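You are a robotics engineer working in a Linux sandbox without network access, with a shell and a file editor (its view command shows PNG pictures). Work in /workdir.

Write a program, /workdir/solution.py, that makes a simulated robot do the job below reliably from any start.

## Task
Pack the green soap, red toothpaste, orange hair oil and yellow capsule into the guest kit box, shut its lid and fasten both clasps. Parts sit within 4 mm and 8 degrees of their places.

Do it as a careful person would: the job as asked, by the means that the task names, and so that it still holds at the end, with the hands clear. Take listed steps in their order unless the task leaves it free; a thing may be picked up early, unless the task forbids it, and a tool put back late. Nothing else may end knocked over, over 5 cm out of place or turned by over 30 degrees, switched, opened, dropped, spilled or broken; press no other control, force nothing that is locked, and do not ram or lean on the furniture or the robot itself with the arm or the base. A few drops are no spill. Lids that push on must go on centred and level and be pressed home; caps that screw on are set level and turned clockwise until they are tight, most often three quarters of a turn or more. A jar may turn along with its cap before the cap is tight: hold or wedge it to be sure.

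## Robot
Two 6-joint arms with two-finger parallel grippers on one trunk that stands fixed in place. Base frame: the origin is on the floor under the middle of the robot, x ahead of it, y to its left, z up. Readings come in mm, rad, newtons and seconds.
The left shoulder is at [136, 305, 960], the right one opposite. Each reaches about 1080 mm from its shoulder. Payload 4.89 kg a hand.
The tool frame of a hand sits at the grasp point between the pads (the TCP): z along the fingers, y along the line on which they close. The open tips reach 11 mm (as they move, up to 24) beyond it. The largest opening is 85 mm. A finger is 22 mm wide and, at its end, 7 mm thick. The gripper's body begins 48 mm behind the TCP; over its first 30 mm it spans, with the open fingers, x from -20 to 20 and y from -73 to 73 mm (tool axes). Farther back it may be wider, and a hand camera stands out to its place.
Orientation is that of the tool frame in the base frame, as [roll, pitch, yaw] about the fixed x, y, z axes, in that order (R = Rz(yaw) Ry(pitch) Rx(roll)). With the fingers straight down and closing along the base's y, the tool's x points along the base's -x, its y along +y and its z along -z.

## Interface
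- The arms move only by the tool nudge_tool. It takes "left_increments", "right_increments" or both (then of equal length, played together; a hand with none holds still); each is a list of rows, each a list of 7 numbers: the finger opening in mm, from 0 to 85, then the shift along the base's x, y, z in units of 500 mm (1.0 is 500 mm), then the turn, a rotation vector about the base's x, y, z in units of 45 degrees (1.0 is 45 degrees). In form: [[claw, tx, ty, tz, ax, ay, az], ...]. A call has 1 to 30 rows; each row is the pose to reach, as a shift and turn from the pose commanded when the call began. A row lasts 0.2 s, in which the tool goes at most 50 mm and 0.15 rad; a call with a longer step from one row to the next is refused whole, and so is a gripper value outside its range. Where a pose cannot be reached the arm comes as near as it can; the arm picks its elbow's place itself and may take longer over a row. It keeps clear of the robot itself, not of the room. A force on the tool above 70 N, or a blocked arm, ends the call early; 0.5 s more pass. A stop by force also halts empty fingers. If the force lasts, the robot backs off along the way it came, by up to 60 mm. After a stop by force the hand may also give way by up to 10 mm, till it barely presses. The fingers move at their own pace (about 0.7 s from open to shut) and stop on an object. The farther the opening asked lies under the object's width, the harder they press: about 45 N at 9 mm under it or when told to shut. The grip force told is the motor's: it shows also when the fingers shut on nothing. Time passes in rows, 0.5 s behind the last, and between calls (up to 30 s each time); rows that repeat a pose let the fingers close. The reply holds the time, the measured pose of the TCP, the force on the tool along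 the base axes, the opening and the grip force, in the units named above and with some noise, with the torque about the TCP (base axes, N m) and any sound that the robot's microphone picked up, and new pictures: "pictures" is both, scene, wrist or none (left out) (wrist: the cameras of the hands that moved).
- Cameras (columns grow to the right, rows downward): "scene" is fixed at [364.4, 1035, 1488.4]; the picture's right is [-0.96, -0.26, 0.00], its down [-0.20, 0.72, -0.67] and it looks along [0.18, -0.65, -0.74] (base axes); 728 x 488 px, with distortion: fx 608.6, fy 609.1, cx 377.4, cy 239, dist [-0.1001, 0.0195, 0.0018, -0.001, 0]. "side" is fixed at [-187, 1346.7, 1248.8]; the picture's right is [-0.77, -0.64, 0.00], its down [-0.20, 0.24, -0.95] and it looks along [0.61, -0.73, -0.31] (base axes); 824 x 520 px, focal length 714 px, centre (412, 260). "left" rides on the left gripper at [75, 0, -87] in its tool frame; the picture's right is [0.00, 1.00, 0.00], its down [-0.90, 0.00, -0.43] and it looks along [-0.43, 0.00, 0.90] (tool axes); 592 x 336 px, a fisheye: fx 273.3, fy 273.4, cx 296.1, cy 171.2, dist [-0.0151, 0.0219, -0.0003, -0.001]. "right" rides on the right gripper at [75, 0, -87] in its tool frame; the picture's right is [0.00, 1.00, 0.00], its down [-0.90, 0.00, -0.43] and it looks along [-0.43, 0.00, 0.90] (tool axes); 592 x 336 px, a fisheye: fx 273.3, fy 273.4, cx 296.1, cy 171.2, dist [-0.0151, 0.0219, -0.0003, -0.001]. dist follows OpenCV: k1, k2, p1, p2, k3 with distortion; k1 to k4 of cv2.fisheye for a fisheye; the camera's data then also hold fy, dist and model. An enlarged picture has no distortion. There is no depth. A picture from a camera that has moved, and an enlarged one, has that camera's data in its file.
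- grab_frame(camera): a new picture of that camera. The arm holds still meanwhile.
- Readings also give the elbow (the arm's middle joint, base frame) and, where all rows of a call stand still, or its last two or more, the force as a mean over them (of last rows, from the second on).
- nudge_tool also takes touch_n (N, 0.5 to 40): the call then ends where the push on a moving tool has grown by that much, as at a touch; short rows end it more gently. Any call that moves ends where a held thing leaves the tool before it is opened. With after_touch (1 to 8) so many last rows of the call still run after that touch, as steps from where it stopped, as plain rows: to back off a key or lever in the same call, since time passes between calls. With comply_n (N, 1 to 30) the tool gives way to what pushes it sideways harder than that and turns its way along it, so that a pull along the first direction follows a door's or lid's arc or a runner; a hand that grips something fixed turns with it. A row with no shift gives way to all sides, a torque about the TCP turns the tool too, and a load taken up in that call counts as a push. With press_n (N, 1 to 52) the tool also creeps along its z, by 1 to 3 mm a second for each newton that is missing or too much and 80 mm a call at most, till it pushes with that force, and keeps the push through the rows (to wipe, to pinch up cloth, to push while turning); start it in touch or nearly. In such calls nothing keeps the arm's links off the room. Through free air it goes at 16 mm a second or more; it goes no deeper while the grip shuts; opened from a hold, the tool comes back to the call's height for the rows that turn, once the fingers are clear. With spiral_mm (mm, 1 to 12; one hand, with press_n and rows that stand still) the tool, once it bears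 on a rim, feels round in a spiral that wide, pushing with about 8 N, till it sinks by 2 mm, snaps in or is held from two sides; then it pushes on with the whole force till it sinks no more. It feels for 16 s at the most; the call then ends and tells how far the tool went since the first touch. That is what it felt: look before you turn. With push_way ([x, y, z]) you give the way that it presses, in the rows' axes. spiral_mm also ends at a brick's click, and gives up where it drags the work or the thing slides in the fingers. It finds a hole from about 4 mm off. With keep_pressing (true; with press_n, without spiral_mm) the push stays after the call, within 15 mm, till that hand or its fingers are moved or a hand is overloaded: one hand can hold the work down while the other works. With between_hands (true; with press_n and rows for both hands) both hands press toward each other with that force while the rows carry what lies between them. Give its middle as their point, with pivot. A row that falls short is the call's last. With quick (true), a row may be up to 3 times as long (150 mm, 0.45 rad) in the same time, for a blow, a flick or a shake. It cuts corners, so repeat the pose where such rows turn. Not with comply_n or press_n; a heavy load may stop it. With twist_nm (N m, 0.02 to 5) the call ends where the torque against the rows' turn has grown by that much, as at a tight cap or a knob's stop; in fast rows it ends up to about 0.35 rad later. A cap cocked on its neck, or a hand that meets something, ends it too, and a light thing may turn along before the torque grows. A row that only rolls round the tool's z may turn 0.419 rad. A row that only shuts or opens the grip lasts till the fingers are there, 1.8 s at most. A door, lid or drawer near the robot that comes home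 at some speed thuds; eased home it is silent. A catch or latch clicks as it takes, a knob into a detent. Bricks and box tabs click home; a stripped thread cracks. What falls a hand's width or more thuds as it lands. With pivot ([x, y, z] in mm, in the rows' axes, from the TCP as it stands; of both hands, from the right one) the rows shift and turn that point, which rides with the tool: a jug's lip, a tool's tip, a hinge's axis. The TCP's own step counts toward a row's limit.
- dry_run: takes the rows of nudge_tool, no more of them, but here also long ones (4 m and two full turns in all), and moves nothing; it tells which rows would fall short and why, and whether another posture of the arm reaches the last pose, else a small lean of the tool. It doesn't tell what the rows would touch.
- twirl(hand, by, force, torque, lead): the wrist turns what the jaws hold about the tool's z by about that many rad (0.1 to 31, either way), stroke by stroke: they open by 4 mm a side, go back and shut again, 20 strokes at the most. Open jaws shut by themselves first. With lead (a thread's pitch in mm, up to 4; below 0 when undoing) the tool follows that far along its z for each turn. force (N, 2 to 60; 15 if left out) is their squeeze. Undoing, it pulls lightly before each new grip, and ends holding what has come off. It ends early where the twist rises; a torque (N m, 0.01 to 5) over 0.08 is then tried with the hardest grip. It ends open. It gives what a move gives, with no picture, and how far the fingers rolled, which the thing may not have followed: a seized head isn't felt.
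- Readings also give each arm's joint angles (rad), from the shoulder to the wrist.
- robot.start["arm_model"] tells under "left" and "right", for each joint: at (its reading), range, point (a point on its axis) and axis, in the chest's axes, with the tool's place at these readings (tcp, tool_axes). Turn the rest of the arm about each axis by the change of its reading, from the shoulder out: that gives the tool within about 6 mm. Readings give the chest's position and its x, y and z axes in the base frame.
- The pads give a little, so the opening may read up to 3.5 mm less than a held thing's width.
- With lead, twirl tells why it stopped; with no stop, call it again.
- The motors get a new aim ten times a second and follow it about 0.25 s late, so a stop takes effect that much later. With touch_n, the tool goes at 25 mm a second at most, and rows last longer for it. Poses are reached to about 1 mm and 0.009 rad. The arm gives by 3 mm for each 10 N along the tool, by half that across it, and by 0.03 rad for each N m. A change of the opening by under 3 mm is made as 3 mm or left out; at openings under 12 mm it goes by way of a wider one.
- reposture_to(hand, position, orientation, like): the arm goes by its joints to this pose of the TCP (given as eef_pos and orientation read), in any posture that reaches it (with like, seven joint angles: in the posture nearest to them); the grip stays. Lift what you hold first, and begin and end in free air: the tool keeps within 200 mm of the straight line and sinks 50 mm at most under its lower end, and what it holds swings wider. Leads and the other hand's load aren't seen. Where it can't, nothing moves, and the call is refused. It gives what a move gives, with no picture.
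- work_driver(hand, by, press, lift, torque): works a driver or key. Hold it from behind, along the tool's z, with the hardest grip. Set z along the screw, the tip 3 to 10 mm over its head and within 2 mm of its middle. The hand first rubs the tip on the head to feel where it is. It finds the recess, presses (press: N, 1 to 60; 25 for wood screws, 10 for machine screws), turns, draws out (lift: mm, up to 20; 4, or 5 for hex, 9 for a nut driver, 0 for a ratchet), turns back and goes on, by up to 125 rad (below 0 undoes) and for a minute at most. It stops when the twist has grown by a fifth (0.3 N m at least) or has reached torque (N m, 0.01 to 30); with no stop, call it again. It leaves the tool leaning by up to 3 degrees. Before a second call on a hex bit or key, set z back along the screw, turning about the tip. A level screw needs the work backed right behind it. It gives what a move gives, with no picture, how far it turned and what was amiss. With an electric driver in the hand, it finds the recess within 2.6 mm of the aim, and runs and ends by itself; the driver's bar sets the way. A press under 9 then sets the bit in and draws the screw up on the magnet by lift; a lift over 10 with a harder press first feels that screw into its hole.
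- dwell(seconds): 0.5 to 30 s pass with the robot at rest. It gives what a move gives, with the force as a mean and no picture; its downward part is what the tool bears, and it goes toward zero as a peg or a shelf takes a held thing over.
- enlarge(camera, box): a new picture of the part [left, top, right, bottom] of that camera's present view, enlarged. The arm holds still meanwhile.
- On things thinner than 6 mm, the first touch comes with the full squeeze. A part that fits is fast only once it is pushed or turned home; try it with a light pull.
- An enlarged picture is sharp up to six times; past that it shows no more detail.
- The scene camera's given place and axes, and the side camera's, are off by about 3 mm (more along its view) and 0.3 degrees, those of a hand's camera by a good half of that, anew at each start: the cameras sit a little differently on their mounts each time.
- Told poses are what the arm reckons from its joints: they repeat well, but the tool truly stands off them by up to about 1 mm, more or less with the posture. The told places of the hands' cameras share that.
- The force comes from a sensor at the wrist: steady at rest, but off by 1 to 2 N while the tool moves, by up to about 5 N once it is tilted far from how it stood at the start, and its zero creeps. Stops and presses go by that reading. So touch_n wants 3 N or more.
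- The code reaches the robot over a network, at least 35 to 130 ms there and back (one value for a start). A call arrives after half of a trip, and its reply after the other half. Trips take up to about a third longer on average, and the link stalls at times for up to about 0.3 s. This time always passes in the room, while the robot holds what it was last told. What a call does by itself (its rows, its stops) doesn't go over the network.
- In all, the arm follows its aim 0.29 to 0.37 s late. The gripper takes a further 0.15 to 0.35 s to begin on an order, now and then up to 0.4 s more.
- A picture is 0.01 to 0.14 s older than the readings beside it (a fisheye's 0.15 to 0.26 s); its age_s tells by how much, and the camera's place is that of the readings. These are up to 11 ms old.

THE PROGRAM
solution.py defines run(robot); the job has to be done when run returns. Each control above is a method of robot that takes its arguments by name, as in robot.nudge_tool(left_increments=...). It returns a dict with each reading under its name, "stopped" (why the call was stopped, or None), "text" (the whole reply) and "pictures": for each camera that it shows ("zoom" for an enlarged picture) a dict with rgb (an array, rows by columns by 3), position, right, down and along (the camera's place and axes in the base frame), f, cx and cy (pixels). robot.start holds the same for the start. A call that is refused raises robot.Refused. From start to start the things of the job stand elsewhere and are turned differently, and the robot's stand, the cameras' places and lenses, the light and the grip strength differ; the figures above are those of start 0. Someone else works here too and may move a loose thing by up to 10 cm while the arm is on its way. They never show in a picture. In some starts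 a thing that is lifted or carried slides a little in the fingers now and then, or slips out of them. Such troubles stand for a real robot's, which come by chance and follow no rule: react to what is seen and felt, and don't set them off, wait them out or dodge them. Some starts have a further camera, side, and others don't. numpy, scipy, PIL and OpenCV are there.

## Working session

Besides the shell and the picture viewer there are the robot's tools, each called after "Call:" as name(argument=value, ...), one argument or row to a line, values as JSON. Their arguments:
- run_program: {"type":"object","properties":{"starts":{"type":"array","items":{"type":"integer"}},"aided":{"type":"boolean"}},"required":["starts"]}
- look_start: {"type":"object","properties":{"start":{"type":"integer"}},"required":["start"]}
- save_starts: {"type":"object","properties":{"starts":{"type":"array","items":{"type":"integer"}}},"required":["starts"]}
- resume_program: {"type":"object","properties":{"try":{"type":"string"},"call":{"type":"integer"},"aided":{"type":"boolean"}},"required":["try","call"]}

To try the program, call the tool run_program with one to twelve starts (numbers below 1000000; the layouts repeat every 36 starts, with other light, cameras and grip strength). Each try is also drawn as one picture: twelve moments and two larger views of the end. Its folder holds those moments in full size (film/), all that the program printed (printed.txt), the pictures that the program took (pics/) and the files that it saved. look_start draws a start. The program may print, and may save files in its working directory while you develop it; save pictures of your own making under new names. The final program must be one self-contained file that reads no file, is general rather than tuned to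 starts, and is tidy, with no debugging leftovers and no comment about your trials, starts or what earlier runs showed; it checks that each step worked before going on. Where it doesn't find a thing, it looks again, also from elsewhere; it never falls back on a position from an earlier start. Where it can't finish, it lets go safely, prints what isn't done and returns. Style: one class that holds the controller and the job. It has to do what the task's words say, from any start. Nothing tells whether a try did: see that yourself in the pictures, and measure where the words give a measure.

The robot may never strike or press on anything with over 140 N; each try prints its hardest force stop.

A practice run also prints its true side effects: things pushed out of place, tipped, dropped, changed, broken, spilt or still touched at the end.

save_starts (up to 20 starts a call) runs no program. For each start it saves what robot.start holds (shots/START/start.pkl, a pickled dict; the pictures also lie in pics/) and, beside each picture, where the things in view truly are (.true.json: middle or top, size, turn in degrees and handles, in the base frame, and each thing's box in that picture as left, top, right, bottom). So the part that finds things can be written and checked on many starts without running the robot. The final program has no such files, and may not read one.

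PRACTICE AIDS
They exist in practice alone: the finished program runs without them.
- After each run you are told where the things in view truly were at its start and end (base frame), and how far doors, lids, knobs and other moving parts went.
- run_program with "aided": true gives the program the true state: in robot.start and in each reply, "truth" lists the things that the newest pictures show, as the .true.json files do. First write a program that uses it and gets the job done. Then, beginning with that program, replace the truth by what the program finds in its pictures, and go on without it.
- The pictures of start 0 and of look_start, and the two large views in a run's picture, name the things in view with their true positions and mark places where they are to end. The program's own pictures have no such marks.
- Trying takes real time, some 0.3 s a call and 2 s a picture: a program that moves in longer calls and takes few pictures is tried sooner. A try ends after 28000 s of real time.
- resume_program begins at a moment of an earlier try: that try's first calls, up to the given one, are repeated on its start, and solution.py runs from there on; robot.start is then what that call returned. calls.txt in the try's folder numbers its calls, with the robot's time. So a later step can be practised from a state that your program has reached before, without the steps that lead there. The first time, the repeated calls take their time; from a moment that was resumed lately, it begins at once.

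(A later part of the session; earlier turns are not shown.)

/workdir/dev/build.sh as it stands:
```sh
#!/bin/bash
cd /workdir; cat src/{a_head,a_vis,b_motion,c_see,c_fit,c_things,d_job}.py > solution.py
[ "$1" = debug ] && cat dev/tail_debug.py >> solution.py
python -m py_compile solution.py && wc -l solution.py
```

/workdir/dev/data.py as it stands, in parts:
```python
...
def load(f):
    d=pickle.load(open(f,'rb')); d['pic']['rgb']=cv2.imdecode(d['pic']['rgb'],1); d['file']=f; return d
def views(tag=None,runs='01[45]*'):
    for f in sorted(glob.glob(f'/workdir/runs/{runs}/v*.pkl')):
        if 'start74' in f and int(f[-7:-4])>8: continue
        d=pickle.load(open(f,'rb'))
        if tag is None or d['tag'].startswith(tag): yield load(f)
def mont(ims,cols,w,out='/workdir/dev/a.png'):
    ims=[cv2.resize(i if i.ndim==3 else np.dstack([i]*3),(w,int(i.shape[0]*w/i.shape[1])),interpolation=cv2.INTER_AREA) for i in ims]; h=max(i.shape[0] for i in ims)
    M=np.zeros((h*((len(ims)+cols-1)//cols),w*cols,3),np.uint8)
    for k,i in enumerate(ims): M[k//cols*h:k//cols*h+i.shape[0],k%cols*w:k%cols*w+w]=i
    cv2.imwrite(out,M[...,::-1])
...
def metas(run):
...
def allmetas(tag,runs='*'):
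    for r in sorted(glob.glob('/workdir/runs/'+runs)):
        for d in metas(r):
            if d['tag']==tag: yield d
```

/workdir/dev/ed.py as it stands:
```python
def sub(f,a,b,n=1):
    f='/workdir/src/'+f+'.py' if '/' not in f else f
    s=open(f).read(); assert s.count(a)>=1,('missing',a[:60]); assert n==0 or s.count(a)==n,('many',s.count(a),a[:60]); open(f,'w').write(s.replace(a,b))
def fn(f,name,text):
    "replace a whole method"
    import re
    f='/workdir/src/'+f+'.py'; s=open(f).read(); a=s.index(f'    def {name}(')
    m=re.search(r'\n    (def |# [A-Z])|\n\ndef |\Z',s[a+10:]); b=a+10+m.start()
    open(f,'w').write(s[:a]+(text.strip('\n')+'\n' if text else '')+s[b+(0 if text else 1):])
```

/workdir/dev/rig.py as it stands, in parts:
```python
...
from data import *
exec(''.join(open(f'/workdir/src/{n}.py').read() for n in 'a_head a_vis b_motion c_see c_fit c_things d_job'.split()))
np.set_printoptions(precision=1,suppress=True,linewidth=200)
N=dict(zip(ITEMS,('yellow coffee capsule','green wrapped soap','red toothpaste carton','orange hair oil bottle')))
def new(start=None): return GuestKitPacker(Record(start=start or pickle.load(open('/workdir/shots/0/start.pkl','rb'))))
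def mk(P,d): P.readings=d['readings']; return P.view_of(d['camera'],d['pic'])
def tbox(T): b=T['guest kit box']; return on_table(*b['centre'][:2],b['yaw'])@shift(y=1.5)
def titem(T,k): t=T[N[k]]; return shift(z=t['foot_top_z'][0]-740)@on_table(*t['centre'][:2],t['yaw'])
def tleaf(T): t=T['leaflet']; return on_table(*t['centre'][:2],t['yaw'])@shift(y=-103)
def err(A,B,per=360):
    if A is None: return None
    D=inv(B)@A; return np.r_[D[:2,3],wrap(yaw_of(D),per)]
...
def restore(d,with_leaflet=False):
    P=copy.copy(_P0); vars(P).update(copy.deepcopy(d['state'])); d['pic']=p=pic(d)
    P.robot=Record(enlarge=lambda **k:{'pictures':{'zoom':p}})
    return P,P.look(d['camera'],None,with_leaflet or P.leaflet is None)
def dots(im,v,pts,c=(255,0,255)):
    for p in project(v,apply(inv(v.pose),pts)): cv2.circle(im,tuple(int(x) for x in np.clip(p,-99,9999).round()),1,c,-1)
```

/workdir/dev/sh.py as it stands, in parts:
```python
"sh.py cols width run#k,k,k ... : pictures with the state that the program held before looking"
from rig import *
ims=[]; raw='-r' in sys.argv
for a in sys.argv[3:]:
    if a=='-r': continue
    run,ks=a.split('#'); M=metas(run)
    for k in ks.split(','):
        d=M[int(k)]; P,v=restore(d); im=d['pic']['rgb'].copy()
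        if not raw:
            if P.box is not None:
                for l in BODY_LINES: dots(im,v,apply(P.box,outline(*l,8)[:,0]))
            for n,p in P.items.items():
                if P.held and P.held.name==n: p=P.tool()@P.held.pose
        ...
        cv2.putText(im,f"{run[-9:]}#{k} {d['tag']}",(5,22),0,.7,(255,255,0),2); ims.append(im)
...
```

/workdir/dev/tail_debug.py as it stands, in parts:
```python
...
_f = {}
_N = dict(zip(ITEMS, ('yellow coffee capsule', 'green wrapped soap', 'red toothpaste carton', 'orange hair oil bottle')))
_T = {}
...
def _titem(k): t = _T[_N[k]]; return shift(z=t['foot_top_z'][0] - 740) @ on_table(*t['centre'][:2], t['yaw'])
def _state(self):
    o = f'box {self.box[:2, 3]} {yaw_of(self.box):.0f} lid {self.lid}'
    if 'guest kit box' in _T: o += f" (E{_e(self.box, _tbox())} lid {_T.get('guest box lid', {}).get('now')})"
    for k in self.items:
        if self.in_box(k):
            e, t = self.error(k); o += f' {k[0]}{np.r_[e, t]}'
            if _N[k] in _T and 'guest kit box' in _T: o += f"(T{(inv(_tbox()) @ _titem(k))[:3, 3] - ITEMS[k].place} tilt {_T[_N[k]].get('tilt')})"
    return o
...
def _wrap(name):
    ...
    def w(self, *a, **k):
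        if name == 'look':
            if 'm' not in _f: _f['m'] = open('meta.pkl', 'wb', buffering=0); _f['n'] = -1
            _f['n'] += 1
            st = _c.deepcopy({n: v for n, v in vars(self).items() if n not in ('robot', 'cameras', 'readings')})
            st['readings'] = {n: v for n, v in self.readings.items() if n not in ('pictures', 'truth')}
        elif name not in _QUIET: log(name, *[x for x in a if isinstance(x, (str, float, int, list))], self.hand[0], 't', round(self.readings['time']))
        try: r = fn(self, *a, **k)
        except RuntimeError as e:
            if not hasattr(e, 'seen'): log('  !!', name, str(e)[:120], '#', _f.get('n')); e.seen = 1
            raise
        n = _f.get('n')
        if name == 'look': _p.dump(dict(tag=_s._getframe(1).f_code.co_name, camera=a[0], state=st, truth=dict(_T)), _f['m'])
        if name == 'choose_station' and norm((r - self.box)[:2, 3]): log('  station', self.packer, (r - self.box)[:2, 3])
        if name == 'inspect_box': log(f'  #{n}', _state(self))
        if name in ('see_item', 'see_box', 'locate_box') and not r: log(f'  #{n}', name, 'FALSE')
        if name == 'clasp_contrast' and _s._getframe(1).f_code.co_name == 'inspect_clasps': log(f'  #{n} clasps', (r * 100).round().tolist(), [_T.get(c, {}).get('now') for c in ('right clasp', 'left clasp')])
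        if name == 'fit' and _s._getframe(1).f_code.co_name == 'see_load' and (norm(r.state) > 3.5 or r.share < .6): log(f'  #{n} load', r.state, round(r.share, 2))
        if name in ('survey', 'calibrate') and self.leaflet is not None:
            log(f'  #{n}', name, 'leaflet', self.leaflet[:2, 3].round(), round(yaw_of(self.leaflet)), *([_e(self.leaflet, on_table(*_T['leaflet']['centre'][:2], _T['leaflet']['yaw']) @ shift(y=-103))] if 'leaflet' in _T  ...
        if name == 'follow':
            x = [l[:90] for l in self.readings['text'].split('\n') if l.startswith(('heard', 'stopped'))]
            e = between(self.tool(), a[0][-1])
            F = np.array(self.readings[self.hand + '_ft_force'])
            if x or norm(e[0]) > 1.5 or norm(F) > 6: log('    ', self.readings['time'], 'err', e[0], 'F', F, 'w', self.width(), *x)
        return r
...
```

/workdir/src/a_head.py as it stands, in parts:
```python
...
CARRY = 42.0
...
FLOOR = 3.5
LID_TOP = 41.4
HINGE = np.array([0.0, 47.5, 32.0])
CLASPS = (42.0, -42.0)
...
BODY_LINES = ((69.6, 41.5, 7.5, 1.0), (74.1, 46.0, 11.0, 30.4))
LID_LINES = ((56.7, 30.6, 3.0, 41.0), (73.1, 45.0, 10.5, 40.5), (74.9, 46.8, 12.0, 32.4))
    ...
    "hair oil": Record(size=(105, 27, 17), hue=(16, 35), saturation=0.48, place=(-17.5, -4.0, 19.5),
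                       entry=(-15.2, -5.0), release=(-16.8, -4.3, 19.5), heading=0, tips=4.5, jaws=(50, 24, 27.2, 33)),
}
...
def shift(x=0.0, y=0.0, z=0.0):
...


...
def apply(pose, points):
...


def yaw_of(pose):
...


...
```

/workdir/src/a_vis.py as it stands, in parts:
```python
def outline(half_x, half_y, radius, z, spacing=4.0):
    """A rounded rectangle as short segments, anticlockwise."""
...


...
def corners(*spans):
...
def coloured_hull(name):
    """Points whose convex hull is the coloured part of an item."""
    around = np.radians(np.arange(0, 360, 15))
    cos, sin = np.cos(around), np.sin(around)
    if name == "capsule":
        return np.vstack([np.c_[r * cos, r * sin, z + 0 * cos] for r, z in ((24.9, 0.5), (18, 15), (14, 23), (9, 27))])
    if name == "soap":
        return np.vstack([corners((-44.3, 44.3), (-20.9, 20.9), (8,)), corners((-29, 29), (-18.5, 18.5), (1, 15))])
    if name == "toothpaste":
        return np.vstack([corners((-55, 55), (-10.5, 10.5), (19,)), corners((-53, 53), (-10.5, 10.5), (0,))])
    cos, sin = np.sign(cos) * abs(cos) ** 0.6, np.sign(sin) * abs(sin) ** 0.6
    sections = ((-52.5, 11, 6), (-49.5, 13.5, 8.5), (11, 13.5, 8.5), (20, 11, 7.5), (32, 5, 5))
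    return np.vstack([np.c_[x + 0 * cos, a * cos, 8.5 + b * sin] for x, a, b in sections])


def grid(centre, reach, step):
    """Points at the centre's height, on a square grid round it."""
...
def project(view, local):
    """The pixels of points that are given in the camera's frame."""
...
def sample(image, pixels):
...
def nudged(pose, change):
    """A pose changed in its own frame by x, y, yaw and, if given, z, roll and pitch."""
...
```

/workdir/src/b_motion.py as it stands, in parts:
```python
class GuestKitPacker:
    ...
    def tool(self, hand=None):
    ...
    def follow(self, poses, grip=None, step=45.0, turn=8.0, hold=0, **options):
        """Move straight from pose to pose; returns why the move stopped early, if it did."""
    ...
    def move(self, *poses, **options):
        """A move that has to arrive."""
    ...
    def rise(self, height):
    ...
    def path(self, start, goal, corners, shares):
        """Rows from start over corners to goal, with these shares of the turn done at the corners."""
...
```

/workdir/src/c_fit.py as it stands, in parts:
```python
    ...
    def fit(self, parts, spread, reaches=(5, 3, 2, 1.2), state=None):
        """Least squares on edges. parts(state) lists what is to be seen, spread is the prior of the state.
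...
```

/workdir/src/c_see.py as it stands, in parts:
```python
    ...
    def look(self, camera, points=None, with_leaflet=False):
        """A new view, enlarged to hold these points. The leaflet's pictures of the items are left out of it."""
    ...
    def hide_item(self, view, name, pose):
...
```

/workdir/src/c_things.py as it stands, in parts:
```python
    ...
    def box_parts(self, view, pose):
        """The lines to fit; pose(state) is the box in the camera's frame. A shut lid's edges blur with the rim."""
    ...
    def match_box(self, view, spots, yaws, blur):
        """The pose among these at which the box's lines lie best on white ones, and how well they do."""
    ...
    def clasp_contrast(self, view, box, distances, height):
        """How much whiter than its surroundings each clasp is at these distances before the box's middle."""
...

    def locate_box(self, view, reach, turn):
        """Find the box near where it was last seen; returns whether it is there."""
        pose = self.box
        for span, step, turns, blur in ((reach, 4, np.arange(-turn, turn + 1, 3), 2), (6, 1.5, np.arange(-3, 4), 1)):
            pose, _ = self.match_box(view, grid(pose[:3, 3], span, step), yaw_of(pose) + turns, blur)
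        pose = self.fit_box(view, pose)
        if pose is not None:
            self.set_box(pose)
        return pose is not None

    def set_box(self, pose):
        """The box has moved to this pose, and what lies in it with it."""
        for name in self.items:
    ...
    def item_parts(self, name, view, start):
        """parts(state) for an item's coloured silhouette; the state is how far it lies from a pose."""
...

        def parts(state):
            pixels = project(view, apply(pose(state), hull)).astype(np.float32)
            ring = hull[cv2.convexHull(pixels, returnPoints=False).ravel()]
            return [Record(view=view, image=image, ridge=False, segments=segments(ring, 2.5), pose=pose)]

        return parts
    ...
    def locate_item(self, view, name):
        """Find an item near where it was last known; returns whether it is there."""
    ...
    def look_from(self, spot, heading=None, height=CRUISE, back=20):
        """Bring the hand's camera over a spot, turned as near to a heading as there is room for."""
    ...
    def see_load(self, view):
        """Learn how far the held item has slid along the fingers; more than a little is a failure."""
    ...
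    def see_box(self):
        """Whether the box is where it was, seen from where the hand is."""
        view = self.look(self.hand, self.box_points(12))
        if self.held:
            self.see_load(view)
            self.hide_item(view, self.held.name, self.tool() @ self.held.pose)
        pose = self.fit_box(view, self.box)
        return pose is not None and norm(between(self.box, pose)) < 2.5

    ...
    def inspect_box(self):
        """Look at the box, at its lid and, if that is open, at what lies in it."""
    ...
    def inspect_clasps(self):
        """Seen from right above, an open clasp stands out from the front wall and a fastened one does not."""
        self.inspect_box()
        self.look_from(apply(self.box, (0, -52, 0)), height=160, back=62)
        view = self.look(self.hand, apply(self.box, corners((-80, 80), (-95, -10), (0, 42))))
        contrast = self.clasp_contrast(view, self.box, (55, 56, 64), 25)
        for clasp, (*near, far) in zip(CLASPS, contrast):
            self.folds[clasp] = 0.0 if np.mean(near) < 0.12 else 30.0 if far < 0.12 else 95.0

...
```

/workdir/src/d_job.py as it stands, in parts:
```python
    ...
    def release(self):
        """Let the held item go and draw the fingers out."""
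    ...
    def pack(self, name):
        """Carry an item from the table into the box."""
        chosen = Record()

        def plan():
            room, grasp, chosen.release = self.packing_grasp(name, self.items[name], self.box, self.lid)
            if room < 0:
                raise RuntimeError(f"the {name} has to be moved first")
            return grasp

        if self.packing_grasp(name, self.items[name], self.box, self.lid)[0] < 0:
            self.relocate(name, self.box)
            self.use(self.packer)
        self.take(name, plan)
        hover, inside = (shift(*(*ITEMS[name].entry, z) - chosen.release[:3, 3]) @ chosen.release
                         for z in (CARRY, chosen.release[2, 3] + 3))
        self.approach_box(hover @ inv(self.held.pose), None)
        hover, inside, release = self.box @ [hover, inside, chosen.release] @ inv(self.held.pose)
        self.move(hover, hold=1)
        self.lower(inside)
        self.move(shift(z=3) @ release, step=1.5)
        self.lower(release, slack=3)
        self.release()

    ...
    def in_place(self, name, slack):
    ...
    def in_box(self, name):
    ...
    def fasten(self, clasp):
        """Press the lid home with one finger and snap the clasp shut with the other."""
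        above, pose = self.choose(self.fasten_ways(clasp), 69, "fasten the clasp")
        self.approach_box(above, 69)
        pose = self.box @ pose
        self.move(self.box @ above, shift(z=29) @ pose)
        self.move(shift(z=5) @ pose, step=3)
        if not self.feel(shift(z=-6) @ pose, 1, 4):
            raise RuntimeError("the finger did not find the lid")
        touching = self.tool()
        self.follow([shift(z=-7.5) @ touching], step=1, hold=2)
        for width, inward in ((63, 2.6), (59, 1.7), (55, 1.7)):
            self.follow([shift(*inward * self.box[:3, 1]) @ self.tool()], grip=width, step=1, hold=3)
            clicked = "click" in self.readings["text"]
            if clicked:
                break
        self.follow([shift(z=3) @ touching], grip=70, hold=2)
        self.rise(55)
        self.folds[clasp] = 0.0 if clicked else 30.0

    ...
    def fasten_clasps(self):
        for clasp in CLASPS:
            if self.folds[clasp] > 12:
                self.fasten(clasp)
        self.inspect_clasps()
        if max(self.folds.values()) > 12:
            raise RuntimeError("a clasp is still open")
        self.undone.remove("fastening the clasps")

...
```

View /workdir/dev/a.png

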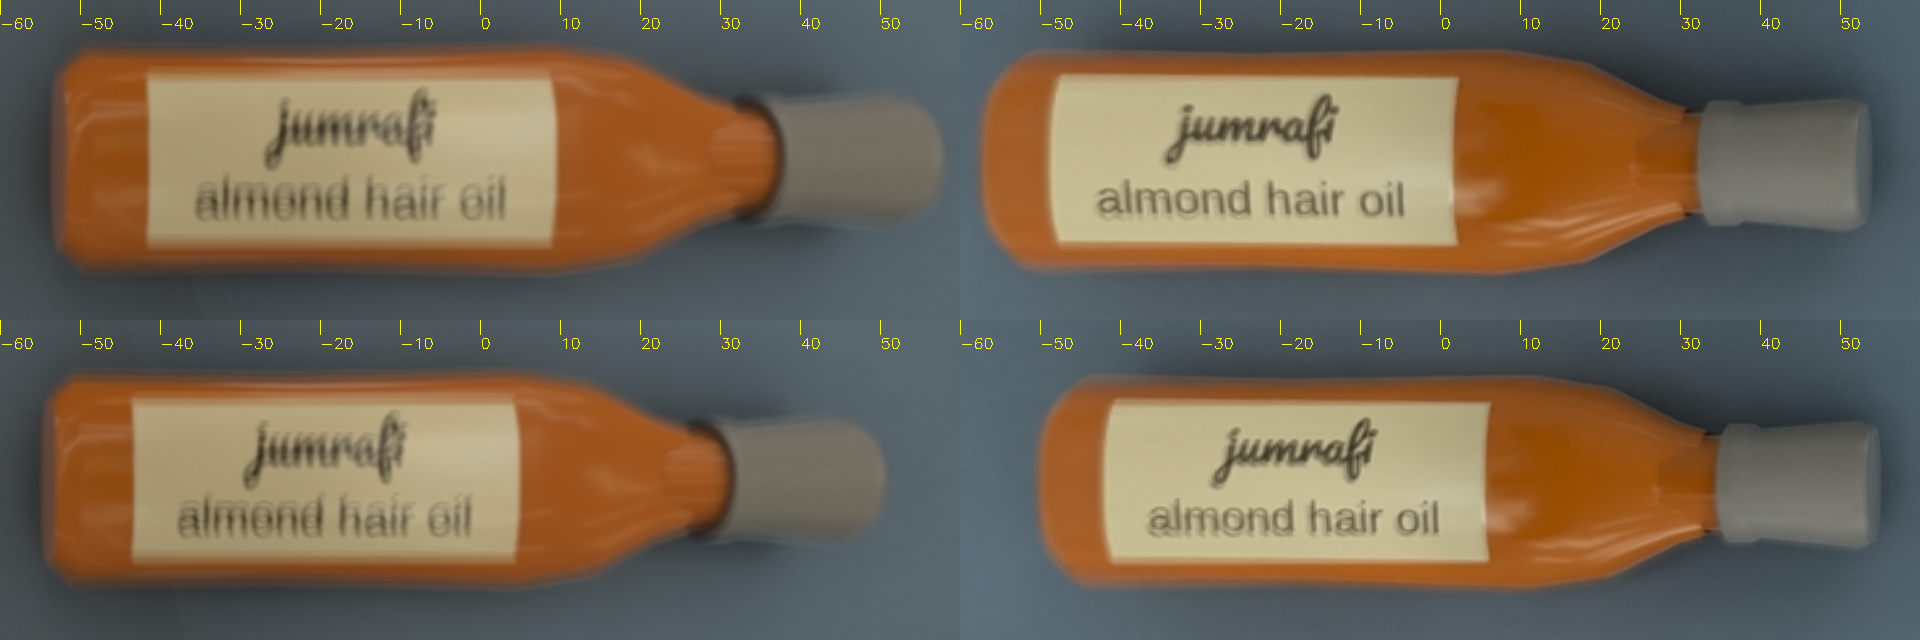

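```bash
cd /workdir && python - <<'EOF'
import sys; sys.path.insert(0,'dev')
from ed import *
sub('a_vis','(11, 13.5, 8.5), (20, 11, 7.5), (32, 5, 5))','(9, 13.6, 8.5), (19, 11.6, 7.5), (32, 5.5, 5))')
sub('c_things','''            return [Record(view=view, image=image, ridge=False, segments=segments(ring, 2.5), pose=pose)]
''','''            silhouette = Record(view=view, image=image, ridge=False, segments=segments(ring, 2.5), pose=pose)
            return [silhouette, label] if name == "hair oil" else [silhouette]
''')
sub('c_things','''        def parts(state):
            pixels''','''        label = Record(view=view, image=1 - image, ridge=False, pose=pose,
                       segments=outline(24.2, 10.4, 0.5, 15.2, 2.5) - (18.9, 0, 0))

        def parts(state):
            pixels''')
fn('c_things','fit_box','''
    def fit_box(self, view, starts):
        """The box's exact pose near one of these rough ones, or None if its lines are not there."""
        best, most = None, 0.4
        for start in starts:
            parts = self.box_parts(view, lambda state: inv(view.pose) @ nudged(start, state))
            result = self.fit(lambda _: parts, (5, 5, 3), (3, 2, 1.2) if self.hand in self.mount_error else (4, 3, 2.5))
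            if result.share > most and result.doubt.max() < 0.7:
                best, most = nudged(start, result.state), result.share
        return best
''')
fn('c_things','locate_box','''
    def locate_box(self, view, reach, turn):
        """Find the box near where it was last seen; returns whether it is there."""
        def matched(pose, span, step, turns, blur):
            return self.match_box(view, grid(pose[:3, 3], span, step), yaw_of(pose) + turns, blur)[0]

        rough = matched(self.box, reach, 4, np.arange(-turn, turn + 1, 3), 2)
        pose = self.fit_box(view, [self.box] + [matched(near, 6, 1.5, np.arange(-3, 4), 1) for near in (self.box, rough)])
        if pose is not None:
            self.set_box(pose)
        return pose is not None
''')
sub('c_things','self.fit_box(view, self.box)','self.fit_box(view, [self.box])')
fn('c_things','inspect_clasps','''
    def inspect_clasp(self, clasp):
        """Seen from right above, an open clasp stands out from the front wall and a fastened one does not."""
        spot = apply(self.box, (clasp, -52, 25))
        self.look_from(spot, height=150, back=62)
        contrast = self.clasp_contrast(self.look(self.hand, grid(spot, 45, 90)), self.box, (55, 56, 64), 25)
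        *near, far = contrast[CLASPS.index(clasp)]
        self.folds[clasp] = 0.0 if np.mean(near) < 0.12 else 30.0 if far < 0.12 else 95.0
''')
sub('d_job','''        self.inspect_clasps()
''','''        self.inspect_box()
        for clasp in CLASPS:
            self.inspect_clasp(clasp)
''')
sub('d_job','''        touching = self.tool()
        self.follow([shift(z=-7.5) @ touching], step=1, hold=2)''','''        self.follow([shift(z=-7.5) @ self.tool()], step=1, hold=2)''')
sub('d_job','''        self.follow([shift(z=3) @ touching], grip=70, hold=2)
        self.rise(55)''','''        self.follow([shift(z=12) @ self.tool()], grip=70, step=3, hold=1)
        self.rise(50)''')
sub('d_job','for z in (CARRY, chosen.release[2, 3] + 3))','for z in (CARRY, RIM - 4))')
sub('d_job','self.move(shift(z=3) @ release, step=1.5)','self.move(shift(z=inside[2, 3] - release[2, 3]) @ release, step=1.5)')
sub('a_head','LID_TOP = 41.4','RIM = 31.0\nLID_TOP = 41.4')
sub('a_head','entry=(-15.2, -5.0), release=(-16.8, -4.3, 19.5)','entry=(-15.4, -6.5), release=(-17.2, -5.3, 19.5)')
sub('/workdir/dev/tail_debug.py',"'inspect_clasps'","'inspect_clasp'")
sub('/workdir/dev/tail_debug.py',"(r * 100).round().tolist(),","(r[CLASPS.index(_s._getframe(1).f_locals['clasp'])] * 100).round(),")
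sub('/workdir/dev/tail_debug.py',"r.state, round(r.share, 2))","r.state, round(r.share, 2), *([(inv(self.tool() @ self.held.pose) @ _titem(self.held.name))[:3, 3], _T[_N[self.held.name]].get('tilt')] if _T else []))")
sub('/workdir/dev/tail_debug.py',"        if self.in_box(k):\n","        if self.in_box(k) and self.lid > 100 and (k == _f.get('last') or not self.in_place(k, 2)):\n")
sub('/workdir/dev/tail_debug.py',"        try: r = fn(","        if name in ('pack', 'adjust'): _f['last'] = a[0]\n        try: r = fn(")
EOF
cat > dev/t9.py <<'EOF'
from rig import *
S=[]
for d in allmetas('view_box',sys.argv[1]):
    P,v=restore(d); T=d['truth']
    f=P.fit; R=[]
    P.fit=lambda *a,**k:(R.append(f(*a,**k)),R[-1])[1]
    ok=P.locate_box(v,28,9); e=err(P.box,tbox(T)) if T else np.zeros(3); sh=[round(float(r.share),2) for r in R]
    if not ok or (norm(e)>2 and P.hand in P.mount_error) or max(sh)<.55: print(d['file'],ok,e,sh,'lid',P.lid)
for d in allmetas('see_box',sys.argv[1]):
    P,v=restore(d); T=d['truth']
    if P.held and P.held.name=='hair oil':
        f=P.fit; R=[]
        P.fit=lambda *a,**k:(R.append(f(*a,**k)),R[-1])[1]
        t=(inv(P.tool()@P.held.pose)@titem(T,'hair oil'))[:3,3]; P.see_load(v); print(d['file'],R[0].state,round(R[0].share,2),R[0].doubt,t)
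for d in allmetas('see_item',sys.argv[1]):
    P,v=restore(d); T=d['truth']; n='hair oil'
    if norm(P.items[n][:2,3]-P.tool()[:2,3])<20: print(d['file'],P.locate_item(v,n),err(P.items[n],titem(T,n)))
EOF
python dev/t9.py '016*'; dev/build.sh debug
```

```text
016_start101#27 True [-0.6  0.2 -0.2] [0.54, 0.54, 0.54] lid 65.0
016_start72#11 True [ 0.1 -0.  -0.3] [0.52, 0.52, 0.52] lid 65.0
016_start72#36 False [-0.4  1.3 -0.4] [0.38, 0.39, 0.39] lid 65.0
016_start72#38 False [-0.8 -0.2 -0.2] [0.39, 0.39, 0.39] lid 65.0
016_start72#39 True [-0.8 -0.5 -0.1] [0.52, 0.52, 0.52] lid 65.0
016_start72#40 True [-0.6 -0.6 -0.1] [0.41, 0.41, 0.41] lid 65.0
016_start75#4 True [-0.4 -2.3  0.5] [0.4, 0.49, 0.48] lid 0.0
016_start75#27 False [-0.8 -0.2  0.7] [0.39, 0.39, 0.39] lid 65.0
016_start75#28 True [-0.6  0.8  0.3] [0.41, 0.41, 0.41] lid 65.0
016_start75#29 False [-0.6  0.8  0.3] [0.39, 0.39, 0.39] lid 65.0
016_start75#30 True [-0.5  0.5  0.3] [0.42, 0.42, 0.42] lid 65.0
016_start75#31 False [-0.5  0.5  0.3] [0.38, 0.38, 0.38] lid 65.0
016_start75#32 True [-0.6  0.3  0.3] [0.41, 0.41, 0.41] lid 65.0
016_start75#33 False [-0.6  0.3  0.3] [0.39, 0.39, 0.39] lid 65.0
016_start75#34 True [-0.5 -3.   0.4] [0.41, 0.51, 0.51] lid 65.0
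016_start75#35 True [-0.4  0.4  0.3] [0.52, 0.52, 0.52] lid 65.0
016_start75#37 True [0.1 0.6 0.1] [0.44, 0.44, 0.44] lid 0.0
016_start85#28 True [-0.5  0.9  0.1] [0.44, 0.44, 0.44] lid 65.0
016_start101#24 [ 0.1  0.1  0.2  0.3 -0.  -4.2] 0.74 [0.5 0.3 0.5 0.7 0.  1.5] [-0.  -0.3 -0.4]
1442 solution.pyTraceback (most recent call last):
  File "/workdir/dev/t9.py", line 14, in <module>
    t=(inv(P.tool()@P.held.pose)@titem(T,'hair oil'))[:3,3]; P.see_load(v); print(d['file'],R[0].state,round(R[0].share,2),R[0].doubt,t)
                                                             ~~~~~~~~~~^^^
  File "<string>", line 886, in see_load
RuntimeError: the hair oil has slid in the fingers
```

```bash
cd /workdir && python - <<'EOF'
import sys; sys.path.insert(0,'dev')
from ed import *
fn('c_things','box_parts','''
    def box_parts(self, view, pose):
        """The lines to fit; pose(state) is the box in the camera's frame. A shut lid's edges blur with the rim."""
        beneath = Record(**{**vars(view), "free": view.free.copy()})
        for name in filter(self.in_box, self.items):
            self.hide_item(beneath, name, self.items[name])
        lines = ((beneath, BODY_LINES[0]), (view, LID_LINES[0] if self.lid < 1 else BODY_LINES[1]))
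        return [Record(view=seen, image=view.white, ridge=True, pose=pose, segments=outline(*line))
                for seen, line in lines]
''')
EOF
cat > dev/t10.py <<'EOF'
from rig import *
CAL=pickle.load(open('/workdir/dev/cal.pkl','rb'))
ims=[];S={}
def one(f,P,v,rgb,start,T,kind):
    parts=P.item_parts('hair oil',v,start); r=P.fit(parts,(6,1,1,3,.01,5),(9,5,3,2)); t=(inv(start)@titem(T,'hair oil'))[:3,3]
    side=apply(inv(start),v.pose[:3,3])[0]>0
    S.setdefault((kind,side),[]).append([r.state[0]-t[0],r.state[1]-t[1],r.state[3]-t[2],r.state[5],r.share])
    if kind=='held':
        im=rgb.copy()
        for p in parts(r.state): dots(im,v,apply(nudged(start,r.state),p.segments[:,0]),(0,255,255))
        c=project(v,apply(inv(v.pose),start[:3,3])); ims.append(cv2.resize(cv2.getRectSubPix(im,(140,280),(c[0],c[1]-30)),None,fx=2,fy=2))
for run in CAL:
    P=new(); P.mount_error=CAL[run]
    for d in views(None,run):
        P.hand=d['camera']
        if d['tag']=='box' and d['held'] and d['held'][0]=='hair oil': v=mk(P,d); one(d['file'],P,v,d['pic']['rgb'],P.tool()@d['held'][1],d['truth'],'held')
        if d['tag']=='item hair oil': one(d['file'],P,mk(P,d),None,titem(d['truth'],'hair oil'),d['truth'],'table')
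for d in allmetas('see_box','016*'):
    if d['state']['held'] and d['state']['held'].name=='hair oil':
        P,v=restore(d); one(d['file'],P,v,d['pic']['rgb'],P.tool()@P.held.pose,d['truth'],'held')
np.set_printoptions(precision=2)
for k,a in S.items(): a=np.array(a); print(k,len(a),a.mean(0),a.std(0))
mont(ims[-14:],7,280)
EOF
python dev/t10.py; python dev/t9.py '016*' 2>&1 | head -12
```

```text
('table', np.False_) 13 [ 1.66  0.18 -1.37 -3.08  0.96] [0.71 0.6  0.41 1.18 0.04]
('held', np.False_) 14 [ 0.96 -0.27  0.31 -2.28  0.94] [1.01 0.69 1.65 1.95 0.08]
('table', np.True_) 5 [-1.23 -0.2  -1.84 -0.57  0.99] [0.33 0.22 0.25 0.38 0.01]
('held', np.True_) 5 [-3.26  0.34 -1.25 -1.46  0.78] [1.46 0.52 1.59 2.01 0.09]
016_start72#11 True [ 0.2 -0.1 -0.3] [0.52, 0.52, 0.52] lid 65.0
016_start72#36 True [-0.6 -0.2 -0.1] [0.48, 0.48, 0.48] lid 65.0
016_start72#38 True [-0.5 -0.2 -0.1] [0.49, 0.49, 0.49] lid 65.0
016_start72#39 True [-0.7 -0.5 -0.1] [0.53, 0.53, 0.53] lid 65.0
016_start72#40 True [-0.7 -0.5 -0.1] [0.49, 0.49, 0.49] lid 65.0
016_start75#4 True [-0.4 -2.3  0.5] [0.4, 0.49, 0.48] lid 0.0
016_start75#27 True [-0.4  0.5  0.4] [0.52, 0.52, 0.52] lid 65.0
016_start75#28 True [-0.5  0.8  0.3] [0.54, 0.54, 0.54] lid 65.0
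016_start75#29 True [-0.3  0.5  0.3] [0.52, 0.52, 0.52] lid 65.0
016_start75#31 True [-0.5  0.4  0.3] [0.52, 0.52, 0.52] lid 65.0
016_start75#33 True [-0.1  0.3  0.3] [0.51, 0.51, 0.51] lid 65.0
016_start75#34 True [-0.6 -3.4  0.1] [0.55, 0.57, 0.57] lid 65.0
```

View /workdir/dev/a.png

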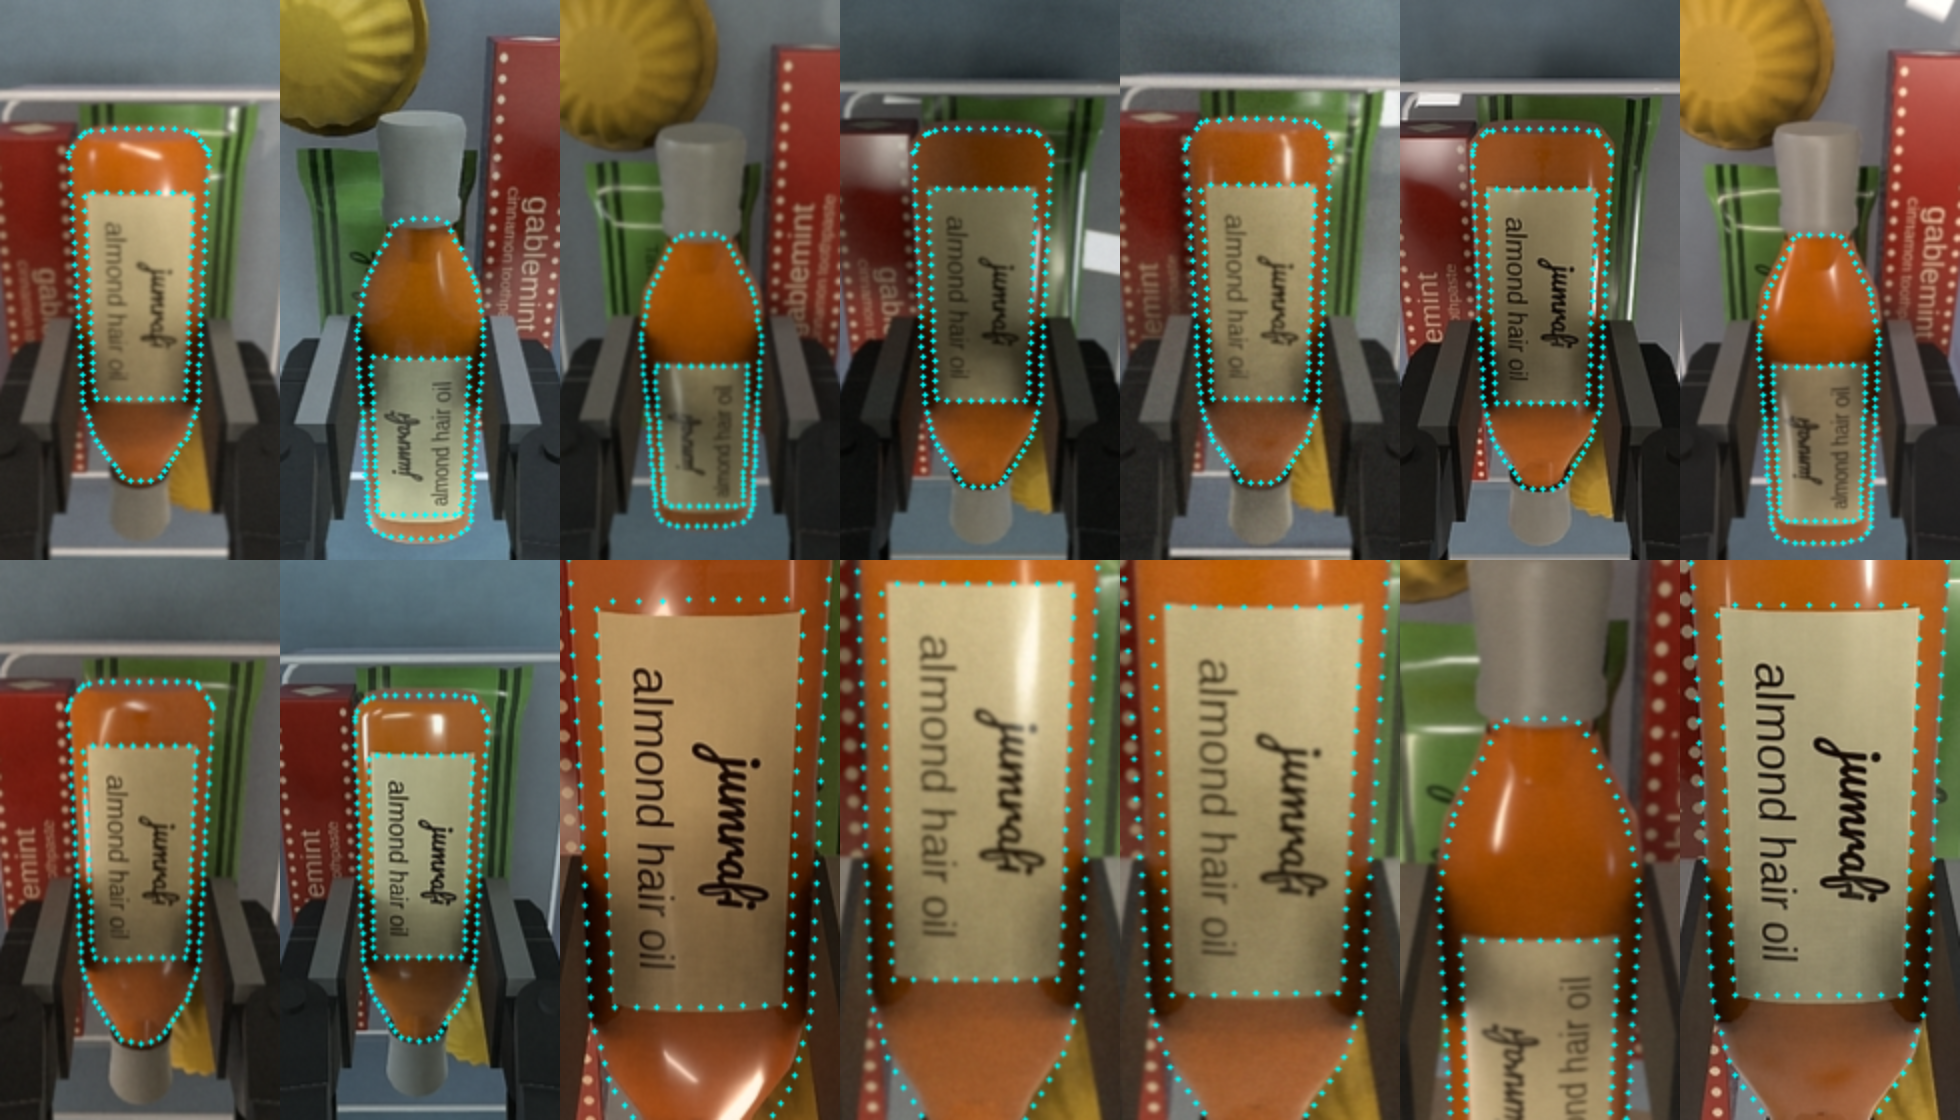

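```bash
cd /workdir && python - <<'EOF'
import sys; sys.path.insert(0,'dev')
from ed import *
sub('a_vis','((-52.5, 11, 6), (-49.5, 13.5, 8.5), (9, 13.6, 8.5), (19, 11.6, 7.5), (32, 5.5, 5))','((-52.3, 11, 6), (-49, 13.1, 8), (9, 13.3, 8), (19, 11.4, 7), (31, 5.5, 4))')
sub('c_things','outline(24.2, 10.4, 0.5, 15.2, 2.5) - (18.9, 0, 0)','outline(24, 10.2, 0.5, 15.2, 2.5) - (18.8, 0, 0)')
EOF
python dev/t10.py; python dev/t9.py '016*' 2>&1 | tail -11; dev/build.sh debug
```

```text
('table', np.False_) 13 [ 0.68  0.18  0.45 -1.93  0.94] [0.63 0.6  0.43 0.98 0.02]
('held', np.False_) 14 [ 0.04 -0.17  1.19 -1.02  0.94] [0.72 0.63 1.37 1.83 0.08]
('table', np.True_) 5 [ 0.35 -0.25  0.61 -1.08  0.99] [0.3  0.23 0.18 0.35 0.01]
('held', np.True_) 5 [-1.9   0.35  0.29 -1.62  0.85] [1.1  0.52 1.3  1.77 0.06]
016_start75#29 True [-0.3  0.5  0.3] [0.52, 0.52, 0.52] lid 65.0
016_start75#31 True [-0.5  0.4  0.3] [0.52, 0.52, 0.52] lid 65.0
016_start75#33 True [-0.1  0.3  0.3] [0.51, 0.51, 0.51] lid 65.0
016_start75#34 True [-0.6 -3.4  0.1] [0.55, 0.57, 0.57] lid 65.0
016_start101#24 [-0.9  0.1  0.2  0.9 -0.  -1.2] 0.74 [0.6 0.3 0.5 0.7 0.  1.9] [-0.  -0.3 -0.4]
Traceback (most recent call last):
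  File "/workdir/dev/t9.py", line 14, in <module>
    t=(inv(P.tool()@P.held.pose)@titem(T,'hair oil'))[:3,3]; P.see_load(v); print(d['file'],R[0].state,round(R[0].share,2),R[0].doubt,t)
                                                             ~~~~~~~~~~^^^
  File "<string>", line 889, in see_load
RuntimeError: the hair oil has slid in the fingers
1445 solution.py
```

```bash
cd /workdir && cat > dev/t11.py <<'EOF'
from rig import *
ims=[]
for d in allmetas('see_box',sys.argv[1]):
    if d['state']['held'] and d['state']['held'].name=='hair oil':
        P,v=restore(d); start=P.tool()@P.held.pose; parts=P.item_parts('hair oil',v,start); r=P.fit(parts,(6,1,1,3,.01,5),(9,5,3,2))
        print(d['file'],r.state,round(r.share,2),(inv(start)@titem(d['truth'],'hair oil'))[:3,3],d['truth'][N['hair oil']].get('tilt'))
        im=d['pic']['rgb'].copy()
        for p in parts(r.state): dots(im,v,apply(nudged(start,r.state),p.segments[:,0]),(0,255,255))
        ims+=[im,(parts(r.state)[0].image*255).astype(np.uint8)]
mont(ims[::2]+ims[1::2],len(ims)//2,380)
EOF
python dev/t11.py '016*'
```

```text
016_start101#24 [-0.9  0.1  0.2  0.9 -0.  -1.2] 0.74 [-0.  -0.3 -0.4] 0
016_start72#29 [-0.4 -0.5  0.1 -3.   0.  -6.3] 0.85 [-0.7  0.7 -8.9] 5
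016_start72#33 [-2.4 -0.5  0.2  0.6  0.   0.3] 0.84 [-1.5  0.2 -0.7] 0
016_start75#24 [-1.   0.1 -0.1  0.6  0.   0.1] 0.87 [ 0.3 -0.5  0. ] 1
016_start85#25 [-1.7  0.   0.1  0.3 -0.   0.2] 0.93 [-1.6 -0.2 -0.2] 0
```

View /workdir/dev/a.png

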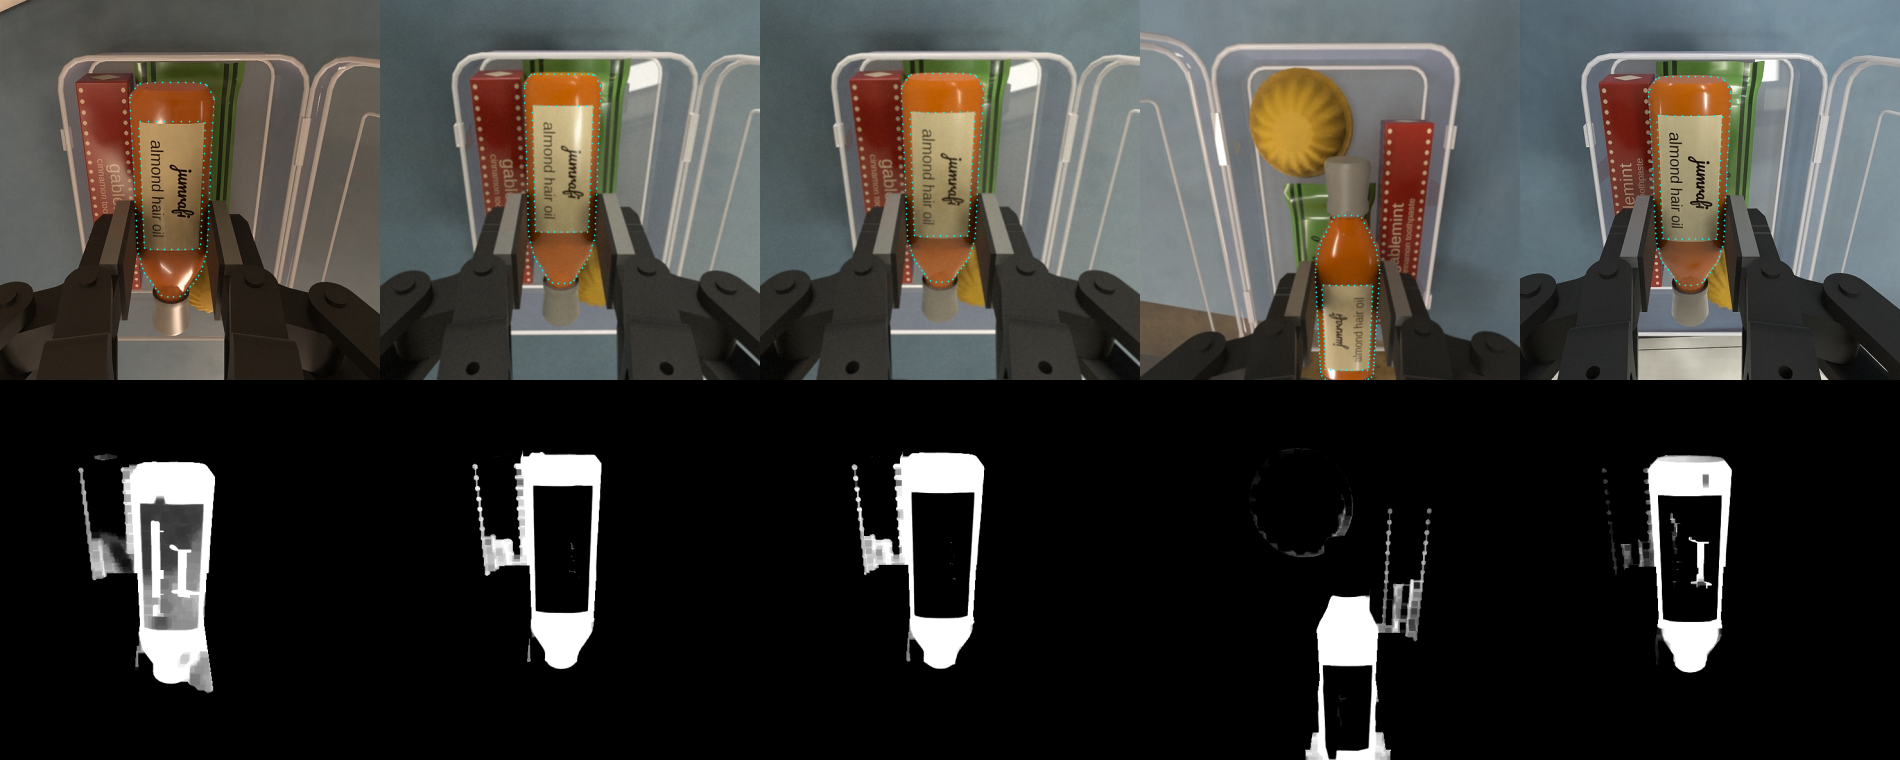

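```bash
cd /workdir && cat > dev/t12.py <<'EOF'
from rig import *
np.set_printoptions(precision=2)
def tab(P,v,rgb,L):
    pts=apply(L,corners(range(-400,281,10),range(-340,-10,10),(0,))); loc=apply(inv(v.pose),pts); px=project(v,loc); ok=(sample(v.free,px)>0)&(loc[:,2]>20)
    if ok.sum()<50: return None
    c=np.median(sample(rgb.astype(np.float32),px[ok]),0); return np.r_[c[0]/c[1],c[2]/c[1],c[1]/100]
for r in sorted(glob.glob('/workdir/runs/016*')):
    o={}
    for d in metas(r):
        if d['tag'] in('view_box','overviews','see_item') and d['state']['leaflet'] is not None:
            P,v=restore(d); c=tab(P,v,d['pic']['rgb'],P.leaflet)
            if c is not None: o.setdefault(d['camera'],[]).append(c)
    print(r[-9:],{k:(np.mean(a,0),np.std(a,0)) for k,a in o.items()})
for r in sorted(glob.glob('/workdir/runs/01[45]*')):
    o={}
    for d in views(None,r.split('/')[-1]):
        if d['tag'] in('calib','scene','side') and 'leaflet' in d['truth']:
            P=_P=new(); v=mk(P,d); c=tab(P,v,d['pic']['rgb'],tleaf(d['truth']))
            if c is not None: o.setdefault(d['camera'],[]).append(c)
    print(r[-9:],*[f'{k} {np.mean(a,0)}' for k,a in o.items()])
EOF
python dev/t12.py | sed 's/array//g'; python dev/sh.py 6 300 016_start101#1,2,6,12,14,17,19,20,22,23,24,25 -r
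```

```text
_start101 {'scene': (([0.85, 1.06, 1.04], dtype=float32), ([0., 0., 0.], dtype=float32)), 'left': (([1.02, 0.93, 1.  ], dtype=float32), ([0.03, 0.02, 0.06], dtype=float32))}
6_start72 {'scene': (([0.82, 1.1 , 1.27], dtype=float32), ([0.  , 0.  , 0.02], dtype=float32)), 'left': (([0.88, 1.01, 1.23], dtype=float32), ([0.02, 0.03, 0.09], dtype=float32))}
6_start75 {'scene': (([0.84, 1.1 , 1.3 ], dtype=float32), ([0., 0., 0.], dtype=float32)), 'left': (([0.91, 1.03, 1.27], dtype=float32), ([0.02, 0.04, 0.1 ], dtype=float32))}
6_start85 {'scene': (([0.86, 1.07, 1.47], dtype=float32), ([0., 0., 0.], dtype=float32)), 'left': (([0.86, 1.07, 1.38], dtype=float32), ([0.02, 0.02, 0.14], dtype=float32))}
4_start37 scene [0.86 1.11 1.19] side [0.82 1.13 1.1 ] left [0.86 1.1  1.22]
4_start42 scene [0.88 1.08 0.98] side [0.9  1.08 1.  ] right [0.87 1.08 0.94]
4_start47 scene [0.84 1.1  1.38] side [0.93 1.02 1.33] right [0.84 1.09 1.31]
4_start48 scene [0.86 1.05 1.21] side [0.87 1.04 1.17] left [0.89 1.04 1.29]
5_start41 scene [0.86 1.12 1.18] side [0.87 1.07 1.27] left [0.77 1.13 1.36]
5_start43 scene [0.79 1.08 1.29] side [0.86 1.03 1.27] right [0.85 1.05 1.11]
5_start49 scene [0.89 1.03 1.31] side [0.83 1.07 1.28] left [0.88 1.04 1.28]
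5_start51 scene [0.9  1.03 1.16] side [0.87 1.05 1.2 ] left [0.9  1.05 1.21]
5_start52 scene [0.87 1.05 1.23] side [0.86 1.09 1.29] left [0.9  1.06 1.34]
5_start53 scene [0.86 1.04 1.26] side [0.99 0.98 1.22] left [0.91 1.02 1.12]
5_start56 scene [0.81 1.09 1.05] side [0.85 1.05 1.1 ] left [0.81 1.09 1.13]
5_start74 left [0.9  1.05 1.12]
```

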